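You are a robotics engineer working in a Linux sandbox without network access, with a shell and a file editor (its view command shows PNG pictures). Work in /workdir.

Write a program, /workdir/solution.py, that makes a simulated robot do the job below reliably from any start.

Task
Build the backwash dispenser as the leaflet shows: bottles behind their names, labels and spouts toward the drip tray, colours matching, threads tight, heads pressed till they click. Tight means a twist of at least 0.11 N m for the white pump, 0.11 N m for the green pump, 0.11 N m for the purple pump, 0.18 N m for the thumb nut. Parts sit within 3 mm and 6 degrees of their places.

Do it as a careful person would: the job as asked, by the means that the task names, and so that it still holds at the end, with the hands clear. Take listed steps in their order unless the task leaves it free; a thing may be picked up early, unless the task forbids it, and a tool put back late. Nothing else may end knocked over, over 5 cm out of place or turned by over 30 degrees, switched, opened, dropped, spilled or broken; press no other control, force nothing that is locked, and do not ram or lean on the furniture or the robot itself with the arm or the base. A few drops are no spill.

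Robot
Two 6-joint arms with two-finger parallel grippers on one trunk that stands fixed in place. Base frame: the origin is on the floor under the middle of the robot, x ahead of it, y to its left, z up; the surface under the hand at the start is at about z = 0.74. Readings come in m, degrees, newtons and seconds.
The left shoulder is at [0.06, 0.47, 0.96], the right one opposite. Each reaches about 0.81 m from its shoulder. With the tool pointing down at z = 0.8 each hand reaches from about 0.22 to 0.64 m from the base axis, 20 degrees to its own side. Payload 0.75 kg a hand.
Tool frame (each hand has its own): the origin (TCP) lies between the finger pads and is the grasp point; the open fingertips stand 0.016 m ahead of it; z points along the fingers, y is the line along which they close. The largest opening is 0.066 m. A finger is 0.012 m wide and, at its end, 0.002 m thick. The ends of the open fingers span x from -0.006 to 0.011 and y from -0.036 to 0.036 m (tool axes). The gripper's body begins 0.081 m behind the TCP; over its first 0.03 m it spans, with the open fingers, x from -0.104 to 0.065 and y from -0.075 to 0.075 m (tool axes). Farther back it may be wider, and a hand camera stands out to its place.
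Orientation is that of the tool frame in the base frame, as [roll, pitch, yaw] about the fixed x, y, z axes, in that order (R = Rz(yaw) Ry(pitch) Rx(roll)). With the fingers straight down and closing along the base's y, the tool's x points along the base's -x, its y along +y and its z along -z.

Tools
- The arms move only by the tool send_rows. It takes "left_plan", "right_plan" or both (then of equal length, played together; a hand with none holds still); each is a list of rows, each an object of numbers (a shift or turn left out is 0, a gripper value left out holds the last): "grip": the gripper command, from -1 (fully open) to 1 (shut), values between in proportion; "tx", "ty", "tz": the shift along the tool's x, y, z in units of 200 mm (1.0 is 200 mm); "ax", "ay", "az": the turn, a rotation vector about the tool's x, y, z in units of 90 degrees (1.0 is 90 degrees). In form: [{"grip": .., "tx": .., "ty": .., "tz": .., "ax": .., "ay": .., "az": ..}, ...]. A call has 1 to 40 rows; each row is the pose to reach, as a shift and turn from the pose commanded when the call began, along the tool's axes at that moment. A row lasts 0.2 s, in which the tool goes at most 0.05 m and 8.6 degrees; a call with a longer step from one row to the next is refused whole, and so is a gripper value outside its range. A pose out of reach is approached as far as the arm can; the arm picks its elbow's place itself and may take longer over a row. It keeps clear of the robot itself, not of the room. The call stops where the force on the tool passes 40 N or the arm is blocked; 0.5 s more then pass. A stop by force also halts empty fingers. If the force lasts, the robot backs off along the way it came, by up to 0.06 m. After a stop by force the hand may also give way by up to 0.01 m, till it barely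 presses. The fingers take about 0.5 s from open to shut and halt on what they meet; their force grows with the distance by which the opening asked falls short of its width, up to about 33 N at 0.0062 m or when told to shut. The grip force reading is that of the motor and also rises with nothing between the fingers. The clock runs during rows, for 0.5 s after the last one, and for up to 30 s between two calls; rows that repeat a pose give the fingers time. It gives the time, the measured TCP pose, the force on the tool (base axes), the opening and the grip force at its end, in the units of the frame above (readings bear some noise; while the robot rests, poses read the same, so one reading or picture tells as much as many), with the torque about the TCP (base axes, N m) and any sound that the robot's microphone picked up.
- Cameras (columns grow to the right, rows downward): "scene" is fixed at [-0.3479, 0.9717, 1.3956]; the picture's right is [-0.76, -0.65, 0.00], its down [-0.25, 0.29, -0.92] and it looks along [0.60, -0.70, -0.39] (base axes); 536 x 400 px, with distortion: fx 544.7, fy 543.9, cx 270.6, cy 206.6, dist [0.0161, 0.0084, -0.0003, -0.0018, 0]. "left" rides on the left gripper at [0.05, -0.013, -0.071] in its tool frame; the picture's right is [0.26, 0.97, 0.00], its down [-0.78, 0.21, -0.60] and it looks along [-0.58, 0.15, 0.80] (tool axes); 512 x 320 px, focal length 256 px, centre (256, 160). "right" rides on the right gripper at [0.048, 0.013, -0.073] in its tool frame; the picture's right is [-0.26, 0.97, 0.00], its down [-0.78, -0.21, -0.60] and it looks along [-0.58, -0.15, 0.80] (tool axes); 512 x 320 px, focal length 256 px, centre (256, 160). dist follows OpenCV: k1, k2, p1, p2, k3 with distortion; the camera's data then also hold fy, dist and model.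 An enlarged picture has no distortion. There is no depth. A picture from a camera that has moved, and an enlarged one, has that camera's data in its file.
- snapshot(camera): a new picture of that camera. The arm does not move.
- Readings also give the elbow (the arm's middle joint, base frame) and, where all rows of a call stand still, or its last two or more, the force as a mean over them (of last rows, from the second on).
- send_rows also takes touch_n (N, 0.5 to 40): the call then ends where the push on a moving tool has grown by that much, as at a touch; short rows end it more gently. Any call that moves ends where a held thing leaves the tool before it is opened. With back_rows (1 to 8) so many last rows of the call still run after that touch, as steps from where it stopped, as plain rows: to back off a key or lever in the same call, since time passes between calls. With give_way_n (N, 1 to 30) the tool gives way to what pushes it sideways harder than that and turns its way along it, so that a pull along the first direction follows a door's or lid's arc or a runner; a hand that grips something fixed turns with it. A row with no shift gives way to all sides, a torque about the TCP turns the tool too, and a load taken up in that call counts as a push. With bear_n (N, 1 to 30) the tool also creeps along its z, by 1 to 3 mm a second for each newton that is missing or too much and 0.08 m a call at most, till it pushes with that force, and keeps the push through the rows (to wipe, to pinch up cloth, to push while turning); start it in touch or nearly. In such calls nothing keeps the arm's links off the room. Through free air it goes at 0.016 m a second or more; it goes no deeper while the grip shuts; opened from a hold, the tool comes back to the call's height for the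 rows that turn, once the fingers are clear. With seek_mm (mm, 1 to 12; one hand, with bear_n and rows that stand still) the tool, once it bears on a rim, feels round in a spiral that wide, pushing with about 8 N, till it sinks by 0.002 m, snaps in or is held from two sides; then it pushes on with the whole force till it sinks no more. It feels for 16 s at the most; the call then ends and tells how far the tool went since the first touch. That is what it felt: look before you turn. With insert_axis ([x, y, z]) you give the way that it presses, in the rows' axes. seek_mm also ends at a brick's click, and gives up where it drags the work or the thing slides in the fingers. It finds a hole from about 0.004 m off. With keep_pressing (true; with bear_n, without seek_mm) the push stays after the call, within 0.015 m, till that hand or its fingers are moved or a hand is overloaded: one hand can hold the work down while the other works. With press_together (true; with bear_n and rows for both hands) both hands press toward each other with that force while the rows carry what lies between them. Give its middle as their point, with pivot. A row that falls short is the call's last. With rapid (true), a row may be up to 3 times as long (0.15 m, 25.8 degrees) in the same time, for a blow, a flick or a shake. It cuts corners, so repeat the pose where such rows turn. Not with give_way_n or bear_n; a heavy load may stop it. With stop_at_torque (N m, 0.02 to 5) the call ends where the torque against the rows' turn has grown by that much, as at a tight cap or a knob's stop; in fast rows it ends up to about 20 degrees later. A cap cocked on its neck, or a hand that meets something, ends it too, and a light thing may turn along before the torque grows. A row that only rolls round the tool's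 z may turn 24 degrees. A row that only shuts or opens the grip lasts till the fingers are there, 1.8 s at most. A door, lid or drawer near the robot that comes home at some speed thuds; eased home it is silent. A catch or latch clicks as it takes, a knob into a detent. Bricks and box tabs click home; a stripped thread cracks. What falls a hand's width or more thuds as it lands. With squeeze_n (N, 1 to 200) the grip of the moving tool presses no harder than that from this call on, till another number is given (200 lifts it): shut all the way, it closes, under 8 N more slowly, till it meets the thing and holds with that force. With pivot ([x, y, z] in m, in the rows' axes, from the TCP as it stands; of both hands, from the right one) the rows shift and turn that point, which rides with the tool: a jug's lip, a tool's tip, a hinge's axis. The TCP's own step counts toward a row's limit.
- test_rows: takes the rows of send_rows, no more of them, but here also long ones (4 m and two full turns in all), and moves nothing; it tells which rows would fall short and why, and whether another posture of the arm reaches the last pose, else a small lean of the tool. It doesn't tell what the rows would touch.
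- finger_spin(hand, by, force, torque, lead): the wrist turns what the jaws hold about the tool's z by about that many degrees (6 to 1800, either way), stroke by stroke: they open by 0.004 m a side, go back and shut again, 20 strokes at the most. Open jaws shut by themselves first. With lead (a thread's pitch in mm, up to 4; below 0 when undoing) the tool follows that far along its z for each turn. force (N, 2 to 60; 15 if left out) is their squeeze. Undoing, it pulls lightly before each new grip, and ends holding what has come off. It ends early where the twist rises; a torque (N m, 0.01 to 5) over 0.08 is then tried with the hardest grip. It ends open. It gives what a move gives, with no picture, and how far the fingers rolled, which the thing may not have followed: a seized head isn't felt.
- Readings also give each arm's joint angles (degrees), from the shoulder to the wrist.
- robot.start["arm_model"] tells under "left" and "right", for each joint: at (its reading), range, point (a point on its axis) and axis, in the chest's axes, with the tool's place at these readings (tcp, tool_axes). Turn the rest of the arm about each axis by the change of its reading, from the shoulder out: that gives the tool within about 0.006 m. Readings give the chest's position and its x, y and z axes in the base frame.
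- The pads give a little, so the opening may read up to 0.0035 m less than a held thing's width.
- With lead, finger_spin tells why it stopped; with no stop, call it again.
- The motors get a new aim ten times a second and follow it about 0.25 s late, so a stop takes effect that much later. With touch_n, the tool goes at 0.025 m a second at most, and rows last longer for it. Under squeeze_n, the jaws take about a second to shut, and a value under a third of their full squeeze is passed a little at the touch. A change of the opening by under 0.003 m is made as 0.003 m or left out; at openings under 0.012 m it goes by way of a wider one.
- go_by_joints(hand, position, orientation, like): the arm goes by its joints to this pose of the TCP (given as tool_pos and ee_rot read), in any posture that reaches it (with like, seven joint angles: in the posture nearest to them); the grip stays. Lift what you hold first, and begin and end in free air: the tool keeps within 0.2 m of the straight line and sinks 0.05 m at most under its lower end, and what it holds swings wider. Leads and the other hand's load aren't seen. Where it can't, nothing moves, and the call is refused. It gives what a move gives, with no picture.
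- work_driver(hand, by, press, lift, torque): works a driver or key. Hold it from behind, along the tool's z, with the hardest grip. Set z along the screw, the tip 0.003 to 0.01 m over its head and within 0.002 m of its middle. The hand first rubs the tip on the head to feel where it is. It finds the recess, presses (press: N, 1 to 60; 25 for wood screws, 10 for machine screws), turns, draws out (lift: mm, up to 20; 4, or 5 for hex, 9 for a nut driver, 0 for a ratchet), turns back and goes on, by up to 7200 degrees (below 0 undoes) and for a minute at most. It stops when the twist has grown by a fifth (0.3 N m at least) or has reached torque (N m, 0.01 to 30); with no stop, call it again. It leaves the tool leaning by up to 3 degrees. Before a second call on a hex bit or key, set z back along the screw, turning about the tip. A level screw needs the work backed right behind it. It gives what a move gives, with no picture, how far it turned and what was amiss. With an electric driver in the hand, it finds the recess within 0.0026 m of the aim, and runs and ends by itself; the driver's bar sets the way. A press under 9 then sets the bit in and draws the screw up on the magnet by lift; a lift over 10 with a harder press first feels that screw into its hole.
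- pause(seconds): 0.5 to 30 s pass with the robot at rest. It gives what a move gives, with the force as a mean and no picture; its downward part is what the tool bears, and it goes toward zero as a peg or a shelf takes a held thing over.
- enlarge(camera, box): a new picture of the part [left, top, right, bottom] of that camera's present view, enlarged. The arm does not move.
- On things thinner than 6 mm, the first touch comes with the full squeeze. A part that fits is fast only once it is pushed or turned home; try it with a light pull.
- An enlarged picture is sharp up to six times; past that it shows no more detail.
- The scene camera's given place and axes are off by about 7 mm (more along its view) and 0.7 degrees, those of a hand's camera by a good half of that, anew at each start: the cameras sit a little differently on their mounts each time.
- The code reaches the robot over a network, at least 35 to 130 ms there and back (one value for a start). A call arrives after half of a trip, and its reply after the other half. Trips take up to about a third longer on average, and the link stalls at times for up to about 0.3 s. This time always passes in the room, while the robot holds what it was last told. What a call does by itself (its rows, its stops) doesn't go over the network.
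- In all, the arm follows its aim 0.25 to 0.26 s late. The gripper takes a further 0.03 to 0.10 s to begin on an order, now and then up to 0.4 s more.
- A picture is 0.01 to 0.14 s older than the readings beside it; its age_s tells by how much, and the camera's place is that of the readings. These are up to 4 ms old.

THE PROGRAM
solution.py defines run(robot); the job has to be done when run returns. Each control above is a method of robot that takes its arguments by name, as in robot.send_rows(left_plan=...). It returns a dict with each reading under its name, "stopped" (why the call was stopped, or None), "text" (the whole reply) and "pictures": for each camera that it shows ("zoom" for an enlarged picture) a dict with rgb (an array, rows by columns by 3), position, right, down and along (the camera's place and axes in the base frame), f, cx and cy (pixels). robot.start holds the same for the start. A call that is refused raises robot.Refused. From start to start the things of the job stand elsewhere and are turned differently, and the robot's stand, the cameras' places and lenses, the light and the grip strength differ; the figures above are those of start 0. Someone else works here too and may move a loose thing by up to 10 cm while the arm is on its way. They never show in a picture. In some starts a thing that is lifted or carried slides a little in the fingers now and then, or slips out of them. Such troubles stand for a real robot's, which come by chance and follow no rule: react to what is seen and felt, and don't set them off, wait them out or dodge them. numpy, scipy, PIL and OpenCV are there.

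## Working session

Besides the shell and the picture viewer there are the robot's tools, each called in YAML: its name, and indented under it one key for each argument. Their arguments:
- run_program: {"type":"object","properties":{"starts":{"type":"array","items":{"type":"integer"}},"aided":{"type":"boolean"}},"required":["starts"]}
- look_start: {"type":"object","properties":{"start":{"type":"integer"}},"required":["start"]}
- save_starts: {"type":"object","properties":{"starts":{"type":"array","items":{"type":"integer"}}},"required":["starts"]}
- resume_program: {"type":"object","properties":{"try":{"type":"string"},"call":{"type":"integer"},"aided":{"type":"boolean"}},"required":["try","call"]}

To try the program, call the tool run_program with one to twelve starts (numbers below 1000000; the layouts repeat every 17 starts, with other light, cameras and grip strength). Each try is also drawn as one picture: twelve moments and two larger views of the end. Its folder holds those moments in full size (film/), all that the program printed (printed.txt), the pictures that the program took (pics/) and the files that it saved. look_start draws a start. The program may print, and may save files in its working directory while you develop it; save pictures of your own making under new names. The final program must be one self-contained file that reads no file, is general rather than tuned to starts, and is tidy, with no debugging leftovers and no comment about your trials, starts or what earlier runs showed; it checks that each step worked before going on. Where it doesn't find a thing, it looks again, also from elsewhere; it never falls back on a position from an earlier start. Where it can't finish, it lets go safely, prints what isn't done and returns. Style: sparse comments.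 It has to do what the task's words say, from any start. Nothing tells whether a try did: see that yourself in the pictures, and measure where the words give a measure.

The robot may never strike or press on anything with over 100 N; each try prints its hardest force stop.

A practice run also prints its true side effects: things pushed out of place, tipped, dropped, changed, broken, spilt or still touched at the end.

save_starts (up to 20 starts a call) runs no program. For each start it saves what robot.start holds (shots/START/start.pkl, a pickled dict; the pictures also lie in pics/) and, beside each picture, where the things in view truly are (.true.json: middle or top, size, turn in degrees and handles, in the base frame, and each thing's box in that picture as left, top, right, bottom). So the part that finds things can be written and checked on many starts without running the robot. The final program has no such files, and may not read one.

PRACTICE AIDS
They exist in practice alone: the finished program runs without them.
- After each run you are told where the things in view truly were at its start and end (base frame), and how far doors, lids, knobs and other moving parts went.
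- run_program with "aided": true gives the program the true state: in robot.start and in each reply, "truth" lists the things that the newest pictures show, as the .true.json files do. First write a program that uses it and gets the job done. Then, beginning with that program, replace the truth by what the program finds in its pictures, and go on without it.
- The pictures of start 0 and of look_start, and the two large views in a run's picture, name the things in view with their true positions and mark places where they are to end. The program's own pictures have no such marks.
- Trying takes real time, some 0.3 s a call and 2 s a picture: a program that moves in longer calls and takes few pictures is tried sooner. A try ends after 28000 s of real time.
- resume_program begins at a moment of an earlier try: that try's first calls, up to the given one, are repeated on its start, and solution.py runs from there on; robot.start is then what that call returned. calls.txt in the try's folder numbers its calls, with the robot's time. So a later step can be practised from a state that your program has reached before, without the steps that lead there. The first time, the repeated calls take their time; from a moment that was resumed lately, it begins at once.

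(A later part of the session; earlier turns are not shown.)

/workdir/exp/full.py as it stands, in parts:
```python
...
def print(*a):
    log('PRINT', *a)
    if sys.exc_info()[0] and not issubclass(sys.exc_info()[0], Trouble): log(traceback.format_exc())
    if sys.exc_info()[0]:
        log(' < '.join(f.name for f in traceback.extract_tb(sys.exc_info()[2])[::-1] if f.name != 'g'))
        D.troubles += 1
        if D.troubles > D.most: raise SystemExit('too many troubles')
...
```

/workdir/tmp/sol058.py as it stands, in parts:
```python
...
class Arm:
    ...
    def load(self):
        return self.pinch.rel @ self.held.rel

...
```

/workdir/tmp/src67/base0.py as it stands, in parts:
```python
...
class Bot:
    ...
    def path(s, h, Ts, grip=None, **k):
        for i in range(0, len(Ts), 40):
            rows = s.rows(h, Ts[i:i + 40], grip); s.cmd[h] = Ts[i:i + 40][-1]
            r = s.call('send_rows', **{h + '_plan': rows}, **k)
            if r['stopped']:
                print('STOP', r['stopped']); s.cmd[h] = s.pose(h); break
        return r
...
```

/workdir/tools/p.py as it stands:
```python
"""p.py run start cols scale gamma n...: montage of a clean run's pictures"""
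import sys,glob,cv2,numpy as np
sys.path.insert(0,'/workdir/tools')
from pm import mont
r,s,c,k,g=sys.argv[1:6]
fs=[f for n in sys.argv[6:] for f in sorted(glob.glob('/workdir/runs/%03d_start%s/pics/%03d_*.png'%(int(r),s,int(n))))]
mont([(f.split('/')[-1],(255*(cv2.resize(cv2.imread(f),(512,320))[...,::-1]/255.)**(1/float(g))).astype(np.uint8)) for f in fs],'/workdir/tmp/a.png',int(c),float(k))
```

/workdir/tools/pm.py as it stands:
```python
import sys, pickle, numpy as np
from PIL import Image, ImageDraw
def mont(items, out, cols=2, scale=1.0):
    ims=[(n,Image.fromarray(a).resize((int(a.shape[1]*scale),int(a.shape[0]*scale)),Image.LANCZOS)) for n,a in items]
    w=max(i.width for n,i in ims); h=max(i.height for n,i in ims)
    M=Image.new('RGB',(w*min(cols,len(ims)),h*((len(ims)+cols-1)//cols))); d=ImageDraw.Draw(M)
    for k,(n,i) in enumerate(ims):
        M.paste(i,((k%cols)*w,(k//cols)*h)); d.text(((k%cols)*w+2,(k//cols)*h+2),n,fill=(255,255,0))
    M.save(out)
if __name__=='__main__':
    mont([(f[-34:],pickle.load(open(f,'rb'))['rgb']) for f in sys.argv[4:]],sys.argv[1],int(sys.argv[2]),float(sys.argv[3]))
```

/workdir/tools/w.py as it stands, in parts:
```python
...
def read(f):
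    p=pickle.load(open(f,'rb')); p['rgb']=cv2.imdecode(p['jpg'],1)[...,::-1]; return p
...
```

run_program:
  starts: [328,332,333,334,335,336,337,338,339,340]

```text
start 328: the program ran to its end; ended at 2228 s after 1520 calls; force stops 0; side effects: none; picture: runs/058_start328/film.png
truly, at the start (base frame, m): shampoo refill bottle middle [0.489, 0.361, 0.802], turned -104.0 degrees; conditioner refill bottle middle [0.412, 0.49, 0.802], turned -46.0 degrees; toner refill bottle middle [0.504, 0.281, 0.802], turned -77.0 degrees; locking bar middle [0.627, 0.368, 0.758], turned -90.0 degrees; drip tray middle [0.339, -0.11, 0.749], turned -80.0 degrees; drip grid middle [0.346, 0.184, 0.755], turned -99.0 degrees; white pump middle [0.656, -0.515, 0.755], turned -65.0 degrees; white pump head middle [0.414, -0.29, 0.749], turned -56.0 degrees; green pump middle [0.645, 0.09, 0.755], turned 112.0 degrees; green pump head middle [0.485, -0.429, 0.749], turned 4.0 degrees; purple pump middle [0.408, -0.001, 0.755], turned 93.0 degrees; purple pump head middle [0.553, -0.152, 0.749], turned -85.0 degrees; thumb nut middle [0.42, -0.209, 0.748], turned -56.0 degrees; thumb nut middle [0.364, -0.398, 0.748], turned 87.0 degrees; dispenser stand middle [0.537, 0.038, 0.804], turned -88.0 degrees; pump holder middle [0.627, -0.303, 0.796], turned -83.0 degrees
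truly, at the end (base frame, m): shampoo refill bottle middle [0.516, 0.122, 0.814], turned -77.0 degrees; conditioner refill bottle middle [0.534, 0.055, 0.814], turned -77.0 degrees; toner refill bottle middle [0.551, -0.012, 0.814], turned -76.0 degrees; locking bar middle [0.533, 0.054, 0.852], turned -76.0 degrees; drip tray middle [0.475, 0.039, 0.761], turned -75.0 degrees; drip grid middle [0.476, 0.039, 0.771], turned -75.0 degrees; white pump middle [0.516, 0.122, 0.833], turned -176.0 degrees; white pump head middle [0.5, 0.118, 0.901], turned -76.0 degrees; green pump middle [0.534, 0.055, 0.833], turned 114.0 degrees; green pump head middle [0.518, 0.051, 0.901], turned -75.0 degrees; purple pump middle [0.551, -0.012, 0.833], turned -165.0 degrees; purple pump head middle [0.535, -0.017, 0.901], turned -75.0 degrees; thumb nut middle [0.501, 0.179, 0.864], turned -68.0 degrees; thumb nut middle [0.566, -0.069, 0.864], turned 29.0 degrees
Trouble: the green pump slipped out.

start 332: the program ran to its end; ended at 2264 s after 1436 calls; force stops 0; side effects: none; picture: runs/058_start332/film.png
truly, at the start (base frame, m): shampoo refill bottle middle [0.483, 0.363, 0.802], turned -84.0 degrees; conditioner refill bottle middle [0.483, 0.546, 0.802], turned -23.0 degrees; toner refill bottle middle [0.48, 0.273, 0.802], turned -72.0 degrees; locking bar middle [0.614, 0.373, 0.758], turned -92.0 degrees; drip tray middle [0.367, -0.073, 0.749], turned -92.0 degrees; drip grid middle [0.377, 0.164, 0.755], turned -104.0 degrees; white pump middle [0.412, -0.337, 0.755], turned 114.0 degrees; white pump head middle [0.475, -0.251, 0.749], turned -77.0 degrees; green pump middle [0.294, -0.184, 0.749], turned -144.0 degrees; green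 pump head middle [0.475, -0.337, 0.749], turned 168.0 degrees; purple pump middle [0.63, -0.149, 0.759], turned 85.0 degrees; purple pump head middle [0.507, -0.153, 0.749], turned 84.0 degrees; thumb nut middle [0.372, -0.38, 0.748], turned 178.0 degrees; thumb nut middle [0.314, -0.406, 0.748], turned 28.0 degrees; pump holder middle [0.591, -0.251, 0.796], turned -92.0 degrees; dispenser stand middle [0.546, 0.051, 0.804], turned -92.0 degrees
truly, at the end (base frame, m): shampoo refill bottle middle [0.536, 0.133, 0.814], turned -80.0 degrees; conditioner refill bottle middle [0.55, 0.064, 0.814], turned -80.0 degrees; toner refill bottle middle [0.563, -0.004, 0.814], turned -80.0 degrees; locking bar middle [0.548, 0.065, 0.852], turned -79.0 degrees; drip tray middle [0.49, 0.052, 0.761], turned -79.0 degrees; drip grid middle [0.491, 0.051, 0.771], turned -79.0 degrees; white pump middle [0.536, 0.133, 0.833], turned -159.0 degrees; white pump head middle [0.519, 0.129, 0.901], turned -79.0 degrees; green pump middle [0.55, 0.064, 0.833], turned -131.0 degrees; green pump head middle [0.533, 0.061, 0.901], turned -79.0 degrees; purple pump middle [0.563, -0.004, 0.833], turned -160.0 degrees; purple pump head middle [0.547, -0.008, 0.901], turned -79.0 degrees; thumb nut middle [0.524, 0.19, 0.864], turned -152.0 degrees; thumb nut middle [0.575, -0.061, 0.864], turned 120.0 degrees

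start 333: the program ran to its end; ended at 2347 s after 1507 calls; force stops 0; side effects: none; picture: runs/058_start333/film.png
truly, at the start (base frame, m): shampoo refill bottle middle [0.442, 0.318, 0.802], turned -94.0 degrees; conditioner refill bottle middle [0.351, 0.458, 0.802], turned -113.0 degrees; toner refill bottle middle [0.456, 0.237, 0.802], turned -107.0 degrees; locking bar middle [0.579, 0.402, 0.758], turned -98.0 degrees; drip tray middle [0.376, -0.091, 0.749], turned -88.0 degrees; drip grid middle [0.347, 0.221, 0.755], turned -97.0 degrees; white pump middle [0.418, -0.053, 0.76], turned -30.0 degrees; white pump head middle [0.518, -0.235, 0.749], turned -94.0 degrees; green pump middle [0.308, -0.247, 0.755], turned 94.0 degrees; green pump head middle [0.507, -0.338, 0.749], turned 18.0 degrees; purple pump middle [0.708, -0.241, 0.752], turned -57.0 degrees; purple pump head middle [0.494, -0.148, 0.749], turned -93.0 degrees; thumb nut middle [0.43, -0.435, 0.748], turned 90.0 degrees; thumb nut middle [0.429, -0.322, 0.748], turned 100.0 degrees; pump holder middle [0.619, -0.24, 0.796], turned -81.0 degrees; dispenser stand middle [0.545, 0.046, 0.804], turned -88.0 degrees
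truly, at the end (base frame, m): shampoo refill bottle middle [0.578, 0.118, 0.814], turned -88.0 degrees; conditioner refill bottle middle [0.581, 0.047, 0.814], turned -89.0 degrees; toner refill bottle middle [0.584, -0.022, 0.814], turned -89.0 degrees; locking bar middle [0.581, 0.048, 0.852], turned -87.0 degrees; drip tray middle [0.519, 0.046, 0.761], turned -88.0 degrees; drip grid middle [0.518, 0.046, 0.771], turned 92.0 degrees; white pump middle [0.578, 0.118, 0.833], turned 112.0 degrees; white pump head middle [0.562, 0.117, 0.901], turned -88.0 degrees; green pump middle [0.581, 0.047, 0.833], turned -158.0 degrees; green pump head middle [0.564, 0.047, 0.901], turned -88.0 degrees; purple pump middle [0.584, -0.022, 0.833], turned 131.0 degrees; purple pump head middle [0.567, -0.023, 0.901], turned -88.0 degrees; thumb nut middle [0.586, -0.08, 0.864], turned -88.0 degrees; thumb nut middle [0.575, 0.175, 0.864], turned 112.0 degrees
Trouble: the grid slipped out.
Trouble: the nut slipped out.

start 334: the program ran to its end; ended at 2354 s after 1526 calls; force stops 0; side effects: none; picture: runs/058_start334/film.png
truly, at the start (base frame, m): shampoo refill bottle middle [0.462, 0.26, 0.802], turned -79.0 degrees; conditioner refill bottle middle [0.384, 0.343, 0.802], turned 122.0 degrees; toner refill bottle middle [0.509, 0.144, 0.802], turned 150.0 degrees; locking bar middle [0.6, 0.298, 0.758], turned -84.0 degrees; drip tray middle [0.427, -0.162, 0.749], turned -76.0 degrees; drip grid middle [0.386, 0.142, 0.755], turned 84.0 degrees; white pump middle [0.748, -0.466, 0.752], turned -116.0 degrees; white pump head middle [0.454, -0.32, 0.749], turned -85.0 degrees; green pump middle [0.348, -0.365, 0.749], turned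 137.0 degrees; green pump head middle [0.533, -0.414, 0.749], turned 79.0 degrees; purple pump middle [0.407, -0.483, 0.759], turned 141.0 degrees; purple pump head middle [0.56, -0.334, 0.749], turned 165.0 degrees; thumb nut middle [0.435, -0.491, 0.748], turned 36.0 degrees; thumb nut middle [0.35, -0.178, 0.748], turned -112.0 degrees; dispenser stand middle [0.572, -0.075, 0.804], turned -87.0 degrees
truly, at the end (base frame, m): shampoo refill bottle middle [0.557, 0.01, 0.814], turned -76.0 degrees; conditioner refill bottle middle [0.576, -0.057, 0.814], turned -74.0 degrees; toner refill bottle middle [0.595, -0.125, 0.814], turned -75.0 degrees; locking bar middle [0.576, -0.057, 0.852], turned -74.0 degrees; drip tray middle [0.518, -0.073, 0.761], turned -74.0 degrees; drip grid middle [0.518, -0.072, 0.771], turned 106.0 degrees; white pump middle [0.557, 0.01, 0.833], turned -166.0 degrees; white pump head middle [0.541, 0.005, 0.901], turned -74.0 degrees; green pump middle [0.576, -0.057, 0.833], turned -152.0 degrees; green pump head middle [0.561, -0.062, 0.901], turned -72.0 degrees; purple pump middle [0.595, -0.125, 0.833], turned -117.0 degrees; purple pump head middle [0.579, -0.13, 0.901], turned -74.0 degrees; thumb nut middle [0.611, -0.181, 0.864], turned 14.0 degrees; thumb nut middle [0.541, 0.066, 0.864], turned -123.0 degrees

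start 335: the program ran to its end; ended at 3157 s after 2005 calls; force stops 11, the hardest at 48 N; side effects: bw rack was pushed out of place; bw rack was dropped, not set down; picture: runs/058_start335/film.png
truly, at the start (base frame, m): shampoo refill bottle middle [0.462, 0.378, 0.802], turned -104.0 degrees; conditioner refill bottle middle [0.516, 0.477, 0.802], turned -122.0 degrees; toner refill bottle middle [0.551, 0.308, 0.802], turned 114.0 degrees; locking bar middle [0.644, 0.402, 0.758], turned -78.0 degrees; drip tray middle [0.429, -0.061, 0.749], turned -68.0 degrees; drip grid middle [0.428, 0.167, 0.755], turned -86.0 degrees; white pump middle [0.381, -0.292, 0.756], turned 6.0 degrees; white pump head middle [0.582, -0.215, 0.749], turned -78.0 degrees; green pump middle [0.408, -0.354, 0.752], turned 37.0 degrees; green pump head middle [0.567, -0.336, 0.749], turned 78.0 degrees; purple pump middle [0.748, -0.24, 0.755], turned 124.0 degrees; purple pump head middle [0.553, -0.123, 0.749], turned -128.0 degrees; thumb nut middle [0.431, -0.204, 0.748], turned 116.0 degrees; thumb nut middle [0.628, -0.262, 0.748], turned 75.0 degrees
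truly, at the end (base frame, m): shampoo refill bottle middle [0.591, 0.169, 0.814], turned -76.0 degrees; conditioner refill bottle middle [0.609, 0.102, 0.814], turned -74.0 degrees; toner refill bottle middle [0.628, 0.034, 0.814], turned -76.0 degrees; locking bar middle [0.61, 0.101, 0.852], turned -75.0 degrees; drip tray middle [0.551, 0.086, 0.761], turned -74.0 degrees; drip grid middle [0.551, 0.086, 0.771], turned -74.0 degrees; white pump middle [0.591, 0.169, 0.833], turned 155.0 degrees; white pump head middle [0.575, 0.165, 0.901], turned -75.0 degrees; green pump middle [0.609, 0.102, 0.833], turned -172.0 degrees; green pump head middle [0.593, 0.098, 0.901], turned -75.0 degrees; purple pump middle [0.628, 0.034, 0.833], turned -94.0 degrees; purple pump head middle [0.612, 0.03, 0.901], turned -75.0 degrees; thumb nut middle [0.643, -0.022, 0.864], turned 127.0 degrees; thumb nut middle [0.576, 0.225, 0.864], turned 79.0 degrees
Trouble: the green head slipped out.
Trouble: the purple head cannot be picked up.
Trouble: the purple head cannot be picked up.
Trouble: not enough values to unpack (expected 1, got 0).
Trouble: not enough values to unpack (expected 1, got 0).
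Trouble: not enough values to unpack (expected 1, got 0).
Trouble: not enough values to unpack (expected 1, got 0).
Trouble: not enough values to unpack (expected 1, got 0).
Trouble: not enough values to unpack (expected 1, got 0).
Trouble: not enough values to unpack (expected 1, got 0).
Not done: putting the holder back.

start 336: the program ran to its end; ended at 2363 s after 1607 calls; force stops 0; side effects: none; picture: runs/058_start336/film.png
truly, at the start (base frame, m): shampoo refill bottle middle [0.453, 0.391, 0.802], turned 158.0 degrees; conditioner refill bottle middle [0.353, 0.499, 0.802], turned 16.0 degrees; toner refill bottle middle [0.452, 0.268, 0.802], turned -102.0 degrees; locking bar middle [0.562, 0.413, 0.758], turned -88.0 degrees; drip tray middle [0.355, 0.003, 0.749], turned -83.0 degrees; drip grid middle [0.343, 0.267, 0.755], turned 68.0 degrees; white pump middle [0.62, -0.375, 0.752], turned -100.0 degrees; white pump head middle [0.502, -0.228, 0.749], turned -105.0 degrees; green pump middle [0.335, -0.095, 0.76], turned 162.0 degrees; green pump head middle [0.536, -0.413, 0.749], turned 167.0 degrees; purple pump middle [0.411, -0.102, 0.755], turned -18.0 degrees; purple pump head middle [0.488, -0.165, 0.749], turned -80.0 degrees; thumb nut middle [0.378, -0.237, 0.748], turned -46.0 degrees; thumb nut middle [0.7, -0.139, 0.748], turned -100.0 degrees; dispenser stand middle [0.536, 0.069, 0.804], turned -87.0 degrees; pump holder middle [0.6, -0.254, 0.796], turned -79.0 degrees
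truly, at the end (base frame, m): shampoo refill bottle middle [0.57, 0.14, 0.814], turned -89.0 degrees; conditioner refill bottle middle [0.573, 0.07, 0.814], turned -89.0 degrees; toner refill bottle middle [0.575, 0.0, 0.814], turned -89.0 degrees; locking bar middle [0.572, 0.07, 0.852], turned -88.0 degrees; drip tray middle [0.511, 0.069, 0.761], turned -88.0 degrees; drip grid middle [0.51, 0.069, 0.771], turned 92.0 degrees; white pump middle [0.57, 0.14, 0.833], turned -138.0 degrees; white pump head middle [0.553, 0.139, 0.901], turned -88.0 degrees; green pump middle [0.573, 0.07, 0.833], turned -149.0 degrees; green pump head middle [0.556, 0.069, 0.901], turned -88.0 degrees; purple pump middle [0.575, 0.0, 0.833], turned 40.0 degrees; purple pump head middle [0.559, -0.001, 0.901], turned -87.0 degrees; thumb nut middle [0.577, -0.058, 0.864], turned -33.0 degrees; thumb nut middle [0.567, 0.198, 0.864], turned -21.0 degrees

start 337: the program ran to its end; ended at 2355 s after 1484 calls; force stops 0; side effects: none; picture: runs/058_start337/film.png
truly, at the start (base frame, m): shampoo refill bottle middle [0.449, 0.366, 0.802], turned -69.0 degrees; conditioner refill bottle middle [0.437, 0.468, 0.802], turned -97.0 degrees; toner refill bottle middle [0.479, 0.244, 0.802], turned -99.0 degrees; locking bar middle [0.584, 0.379, 0.758], turned -74.0 degrees; drip tray middle [0.419, -0.142, 0.749], turned -102.0 degrees; drip grid middle [0.34, 0.192, 0.755], turned 118.0 degrees; white pump middle [0.477, -0.366, 0.755], turned 39.0 degrees; white pump head middle [0.543, -0.268, 0.749], turned 44.0 degrees; green pump middle [0.53, -0.455, 0.755], turned -132.0 degrees; green pump head middle [0.577, -0.374, 0.749], turned -94.0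 degrees; purple pump middle [0.62, -0.455, 0.755], turned -164.0 degrees; purple pump head middle [0.533, -0.174, 0.749], turned 117.0 degrees; thumb nut middle [0.392, -0.392, 0.748], turned 132.0 degrees; thumb nut middle [0.731, -0.295, 0.748], turned 17.0 degrees; pump holder middle [0.652, -0.276, 0.796], turned -84.0 degrees; dispenser stand middle [0.565, 0.016, 0.804], turned -84.0 degrees
truly, at the end (base frame, m): shampoo refill bottle middle [0.56, 0.085, 0.814], turned -85.0 degrees; conditioner refill bottle middle [0.567, 0.015, 0.814], turned -85.0 degrees; toner refill bottle middle [0.575, -0.054, 0.814], turned -85.0 degrees; locking bar middle [0.568, 0.015, 0.852], turned -84.0 degrees; drip tray middle [0.507, 0.009, 0.761], turned -84.0 degrees; drip grid middle [0.508, 0.008, 0.771], turned -84.0 degrees; white pump middle [0.56, 0.085, 0.833], turned -157.0 degrees; white pump head middle [0.543, 0.083, 0.901], turned -84.0 degrees; green pump middle [0.567, 0.015, 0.833], turned -156.0 degrees; green pump head middle [0.551, 0.013, 0.901], turned -83.0 degrees; purple pump middle [0.575, -0.054, 0.833], turned -164.0 degrees; purple pump head middle [0.558, -0.056, 0.901], turned -83.0 degrees; thumb nut middle [0.58, -0.112, 0.864], turned -173.0 degrees; thumb nut middle [0.554, 0.142, 0.864], turned 13.0 degrees

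start 338: the program ran to its end; ended at 2473 s after 1573 calls; force stops 0; side effects: none; picture: runs/058_start338/film.png
truly, at the start (base frame, m): shampoo refill bottle middle [0.579, 0.346, 0.802], turned -178.0 degrees; conditioner refill bottle middle [0.429, 0.374, 0.802], turned -92.0 degrees; toner refill bottle middle [0.556, 0.233, 0.802], turned -98.0 degrees; locking bar middle [0.664, 0.34, 0.758], turned -95.0 degrees; drip tray middle [0.354, -0.126, 0.749], turned 65.0 degrees; drip grid middle [0.354, 0.179, 0.755], turned -116.0 degrees; white pump middle [0.248, -0.345, 0.755], turned 91.0 degrees; white pump head middle [0.433, -0.292, 0.749], turned -64.0 degrees; green pump middle [0.67, -0.33, 0.755], turned -8.0 degrees; green pump head middle [0.422, -0.379, 0.749], turned -82.0 degrees; purple pump middle [0.379, -0.171, 0.767], turned -146.0 degrees; purple pump head middle [0.467, -0.201, 0.749], turned 103.0 degrees; thumb nut middle [0.513, -0.461, 0.748], turned -4.0 degrees; thumb nut middle [0.651, -0.29, 0.748], turned -179.0 degrees; pump holder middle [0.556, -0.315, 0.796], turned -86.0 degrees; dispenser stand middle [0.525, 0.007, 0.804], turned -95.0 degrees
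truly, at the end (base frame, m): shampoo refill bottle middle [0.521, 0.09, 0.814], turned -82.0 degrees; conditioner refill bottle middle [0.531, 0.021, 0.814], turned -83.0 degrees; toner refill bottle middle [0.541, -0.048, 0.814], turned -83.0 degrees; locking bar middle [0.532, 0.02, 0.852], turned -82.0 degrees; drip tray middle [0.471, 0.012, 0.761], turned 98.0 degrees; drip grid middle [0.472, 0.011, 0.771], turned -82.0 degrees; white pump middle [0.521, 0.09, 0.833], turned -144.0 degrees; white pump head middle [0.505, 0.088, 0.901], turned -82.0 degrees; green pump middle [0.531, 0.021, 0.833], turned -174.0 degrees; green pump head middle [0.515, 0.019, 0.901], turned -81.0 degrees; purple pump middle [0.541, -0.048, 0.833], turned -115.0 degrees; purple pump head middle [0.525, -0.051, 0.901], turned -81.0 degrees; thumb nut middle [0.549, -0.105, 0.864], turned -30.0 degrees; thumb nut middle [0.513, 0.148, 0.864], turned 167.0 degrees; pump holder middle [0.552, -0.312, 0.796], turned -86.0 degrees

start 339: the program ran to its end; ended at 2279 s after 1459 calls; force stops 0; side effects: none; picture: runs/058_start339/film.png
truly, at the start (base frame, m): shampoo refill bottle middle [0.347, 0.208, 0.802], turned -76.0 degrees; conditioner refill bottle middle [0.438, 0.409, 0.802], turned 89.0 degrees; toner refill bottle middle [0.446, 0.221, 0.802], turned 128.0 degrees; locking bar middle [0.582, 0.355, 0.758], turned -91.0 degrees; drip tray middle [0.341, -0.14, 0.749], turned -101.0 degrees; drip grid middle [0.362, 0.411, 0.755], turned -94.0 degrees; white pump middle [0.354, -0.334, 0.752], turned -7.0 degrees; white pump head middle [0.51, -0.348, 0.749], turned -125.0 degrees; green pump middle [0.688, -0.222, 0.752],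 turned -71.0 degrees; green pump head middle [0.561, -0.465, 0.749], turned -68.0 degrees; purple pump middle [0.468, -0.465, 0.753], turned -4.0 degrees; purple pump head middle [0.475, -0.265, 0.749], turned -65.0 degrees; thumb nut middle [0.396, 0.03, 0.748], turned -4.0 degrees; thumb nut middle [0.375, -0.494, 0.748], turned -66.0 degrees; pump holder middle [0.601, -0.302, 0.796], turned -92.0 degrees; dispenser stand middle [0.523, 0.013, 0.804], turned -90.0 degrees
truly, at the end (base frame, m): shampoo refill bottle middle [0.558, 0.083, 0.814], turned -91.0 degrees; conditioner refill bottle middle [0.557, 0.014, 0.814], turned -91.0 degrees; toner refill bottle middle [0.558, -0.057, 0.814], turned -91.0 degrees; locking bar middle [0.558, 0.014, 0.852], turned -90.0 degrees; drip tray middle [0.497, 0.013, 0.761], turned -90.0 degrees; drip grid middle [0.497, 0.012, 0.771], turned -90.0 degrees; white pump middle [0.558, 0.083, 0.833], turned 180.0 degrees; white pump head middle [0.541, 0.083, 0.901], turned -90.0 degrees; green pump middle [0.557, 0.014, 0.833], turned 59.0 degrees; green pump head middle [0.541, 0.014, 0.901], turned -90.0 degrees; purple pump middle [0.558, -0.057, 0.833], turned -171.0 degrees; purple pump head middle [0.542, -0.057, 0.901], turned -89.0 degrees; thumb nut middle [0.557, 0.141, 0.864], turned -20.0 degrees; thumb nut middle [0.558, -0.115, 0.864], turned -104.0 degrees
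Trouble: the green bottle slipped out.

start 340: the program ran to its end; ended at 2557 s after 1587 calls; force stops 0; side effects: none; picture: runs/058_start340/film.png
truly, at the start (base frame, m): shampoo refill bottle middle [0.527, 0.346, 0.802], turned -87.0 degrees; conditioner refill bottle middle [0.449, 0.448, 0.802], turned 71.0 degrees; toner refill bottle middle [0.583, 0.26, 0.802], turned -82.0 degrees; locking bar middle [0.669, 0.354, 0.758], turned -84.0 degrees; drip tray middle [0.426, -0.145, 0.749], turned -87.0 degrees; drip grid middle [0.395, 0.218, 0.755], turned -103.0 degrees; white pump middle [0.452, -0.434, 0.755], turned 64.0 degrees; white pump head middle [0.572, -0.353, 0.749], turned -44.0 degrees; green pump middle [0.472, -0.069, 0.759], turned 120.0 degrees; green pump head middle [0.665, -0.503, 0.749], turned -13.0 degrees; purple pump middle [0.394, -0.481, 0.755], turned 49.0 degrees; purple pump head middle [0.556, -0.277, 0.749], turned -96.0 degrees; thumb nut middle [0.386, -0.377, 0.748], turned -159.0 degrees; thumb nut middle [0.442, -0.318, 0.748], turned -112.0 degrees; pump holder middle [0.664, -0.303, 0.796], turned -87.0 degrees; dispenser stand middle [0.593, -0.007, 0.804], turned -87.0 degrees
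truly, at the end (base frame, m): shampoo refill bottle middle [0.577, 0.077, 0.814], turned -75.0 degrees; conditioner refill bottle middle [0.596, 0.01, 0.814], turned -76.0 degrees; toner refill bottle middle [0.615, -0.058, 0.814], turned -75.0 degrees; locking bar middle [0.596, 0.01, 0.852], turned -74.0 degrees; drip tray middle [0.538, -0.008, 0.761], turned -74.0 degrees; drip grid middle [0.539, -0.007, 0.771], turned -74.0 degrees; white pump middle [0.577, 0.077, 0.833], turned 175.0 degrees; white pump head middle [0.561, 0.072, 0.902], turned -74.0 degrees; green pump middle [0.596, 0.01, 0.833], turned 165.0 degrees; green pump head middle [0.58, 0.005, 0.901], turned -74.0 degrees; purple pump middle [0.615, -0.058, 0.833], turned -176.0 degrees; purple pump head middle [0.599, -0.062, 0.901], turned -74.0 degrees; thumb nut middle [0.631, -0.114, 0.864], turned 146.0 degrees; thumb nut middle [0.561, 0.133, 0.864], turned -118.0 degrees
```

```bash
cd /workdir; cp -r src tmp/src68; mkdir -p keep && tar cf keep/335.tar -C runs/058_start335 film && ls -la keep; ls runs/058_start335/film; grep -n -v "send_rows$\|snapshot$\|enlarge$" runs/058_start335/calls.txt | head -30 | cut -c1-150; python - <<'E'
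import glob,json,os,cv2,pickle
F=sorted(glob.glob('/workdir/runs/058_start335/pics/*.png'),key=lambda f:int(os.path.basename(f).split('_')[0]))
os.makedirs('/workdir/keep/335',exist_ok=True)
for f in F:
    pickle.dump(dict(json.load(open(f[:-3]+'json')),png=open(f,'rb').read()),open('/workdir/keep/335/'+os.path.basename(f)[:-3]+'pkl','wb'))
print(len(F))
E
```

```text
total 2480
drwxr-xr-x  2 agent agent    4096 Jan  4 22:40 .
drwxr-xr-x 12 agent agent    4096 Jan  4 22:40 ..
-rw-r--r--  1 agent agent 2529280 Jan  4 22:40 335.tar
00_0s.png
01_84s.png
02_152s.png
03_308s.png
04_479s.png
05_816s.png
06_1017s.png
07_1392s.png
08_1728s.png
09_2360s.png
10_2755s.png
11_3157s.png
3:3 5.8 s go_by_joints
23:23 43.3 s go_by_joints
1489:1489 2380.6 s go_by_joints
720
```

View /workdir/runs/058_start335/film.png

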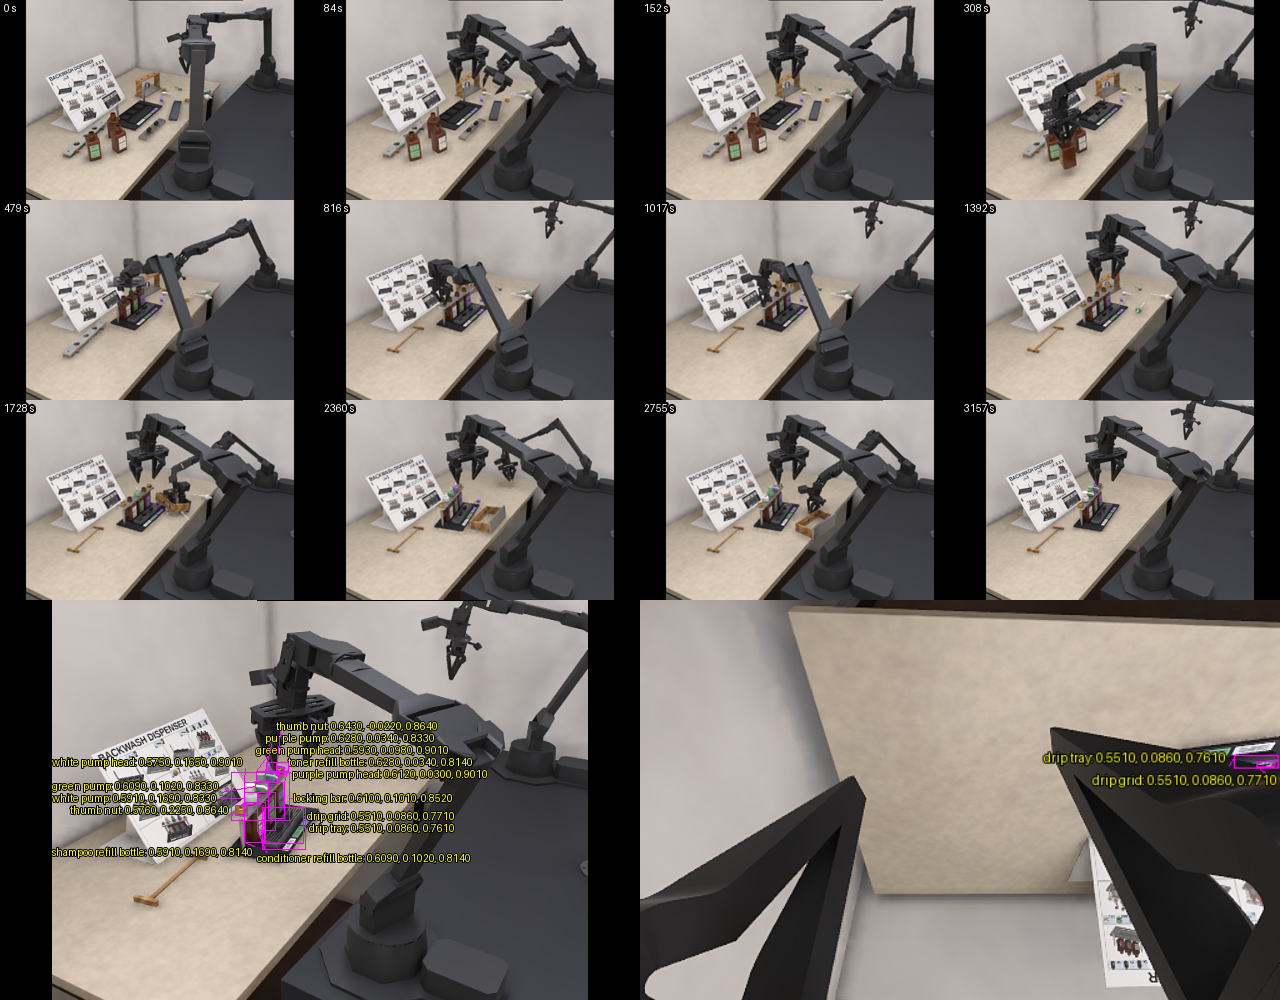

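```bash
cd /workdir && python - <<'E'
import glob,json,os,numpy as np
F=sorted(glob.glob('/workdir/runs/058_start335/pics/*.png'),key=lambda f:int(os.path.basename(f).split('_')[0]))[3:]
C=[l.split() for l in open('runs/058_start335/calls.txt')]; P=[c for c in C if c[3] in('snapshot','enlarge')]
print(len(F),len(P))
for f,c in zip(F,P):
    if 1380<float(c[1])<1760 and 'zoom' not in f:
        j=json.load(open(f[:-3]+'json')); print(os.path.basename(f)[:6],c[0],c[1],(np.array(j['position'])*1000).round().astype(int),end=' | ')
E
```

```text
717 717
898_ri 839 1380.4 [416 -11 871] | 907_le 847 1395.8 [374  55 834] | 909_le 849 1397.3 [383  36 818] | 914_le 854 1403.9 [382  22 841] | 916_le 856 1410.5 [ 554  109 1078] | 918_ri 858 1414.6 [346 -46 980] | 919_ri 859 1414.8 [346 -46 980] | 920_le 860 1414.8 [ 555  109 1078] | 924_ri 864 1417.2 [346 -46 980] | 925_le 865 1417.3 [ 558  109 1074] | 928_ri 868 1420.6 [346 -46 980] | 929_le 869 1420.7 [ 557  106 1050] | 932_ri 872 1423.8 [346 -46 980] | 933_le 873 1423.8 [ 557  106 1009] | 936_ri 876 1426.9 [346 -46 980] | 937_le 877 1427.0 [556 107 978] | 961_ri 901 1445.0 [346 -46 980] | 962_le 902 1445.0 [555 106 959] | 969_ri 909 1452.8 [346 -46 980] | 970_le 910 1452.9 [ 542  131 1008] | 974_le 914 1463.8 [470  55 954] | 977_le 916 1465.9 [490  61 930] | 979_le 918 1467.8 [505  64 913] | 984_le 923 1478.8 [504  63 912] | 989_le 928 1489.3 [502  66 912] | 994_le 933 1503.1 [504  64 908] | 999_le 938 1514.4 [503  64 910] | 1004_l 943 1524.5 [504  64 908] | 1009_l 948 1535.5 [504  66 908] | 1015_l 953 1546.1 [504  64 907] | 1020_l 958 1556.4 [500  65 906] | 1026_l 964 1565.9 [504  65 906] | 1035_r 973 1591.2 [ 632 -294  918] | 1037_r 975 1593.5 [ 654 -296  908] | 1049_r 987 1621.8 [ 641 -270  981] | 1051_r 989 1624.7 [ 627 -347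  911] | 1055_r 992 1641.3 [ 634 -302  835] | 1057_r 994 1643.5 [ 655 -300  810] | 1062_r 999 1650.1 [ 670 -295  839] | 1064_r 1001 1654.8 [ 438 -285  843] | 1071_r 1008 1667.1 [ 553 -219  874] | 1073_r 1010 1670.0 [ 522 -316  868] | 1079_r 1016 1675.5 [ 367 -211 1067] | 1081_r 1018 1678.8 [ 414 -232 1068] | 1084_r 1021 1685.7 [ 437 -297 1033] | 1087_r 1024 1688.4 [ 404 -248  917] | 1090_r 1027 1694.8 [ 494 -149  901] | 1092_r 1029 1697.3 [ 458 -198  920] | 1095_r 1032 1699.9 [ 498 -126  899] | 1097_r 1034 1702.1 [ 491 -104  873] | 1101_r 1038 1707.1 [ 452 -150  959] | 1105_r 1042 1710.5 [ 391  -29 1065] | 1108_r 1045 1713.6 [ 492 -114  957] | 1111_r 1048 1715.8 [ 496 -136  890] | 1113_r 1050 1718.0 [ 499 -131  888] | 1121_r 1057 1728.1 [ 471 -119  828] | 1123_r 1059 1733.0 [ 546  -14 1078] | 1126_r 1062 1745.2 [370  13 822] | 1133_r 1069 1757.8 [302  -6 884] | 
```

```bash
cd /workdir && python tools/p.py 58 335 4 0.7 1.2 1035 1037 1049 1051 1057 1062 1064 1071 1073 1079 1081 1084 1087 1090 1092 1101; sed -n 972,1022p runs/058_start335/calls.txt | awk '{printf "%s:%s:%s ", $1,$2, substr($4,1,4)}'
```

```text
972:1591.1:send 973:1591.2:snap 974:1593.4:send 975:1593.5:snap 976:1595.6:send 977:1596.5:send 978:1601.1:send 979:1603.9:send 980:1606.5:send 981:1607.7:send 982:1609.0:send 983:1611.2:send 984:1612.2:send 985:1621.0:send 986:1621.7:send 987:1621.8:snap 988:1624.6:send 989:1624.7:snap 990:1624.8:enla 991:1641.2:send 992:1641.3:snap 993:1643.5:send 994:1643.5:snap 995:1645.6:send 996:1646.5:send 997:1647.4:send 998:1650.1:send 999:1650.1:snap 1000:1654.8:send 1001:1654.8:snap 1002:1657.2:send 1003:1659.4:send 1004:1660.5:send 1005:1662.5:send 1006:1663.5:send 1007:1667.1:send 1008:1667.1:snap 1009:1669.9:send 1010:1670.0:snap 1011:1670.1:enla 1012:1670.7:enla 1013:1671.2:enla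 1014:1671.8:enla 1015:1675.4:send 1016:1675.5:snap 1017:1678.8:send 1018:1678.8:snap 1019:1679.4:enla 1020:1685.6:send 1021:1685.7:snap 1022:1686.2:enla 
```

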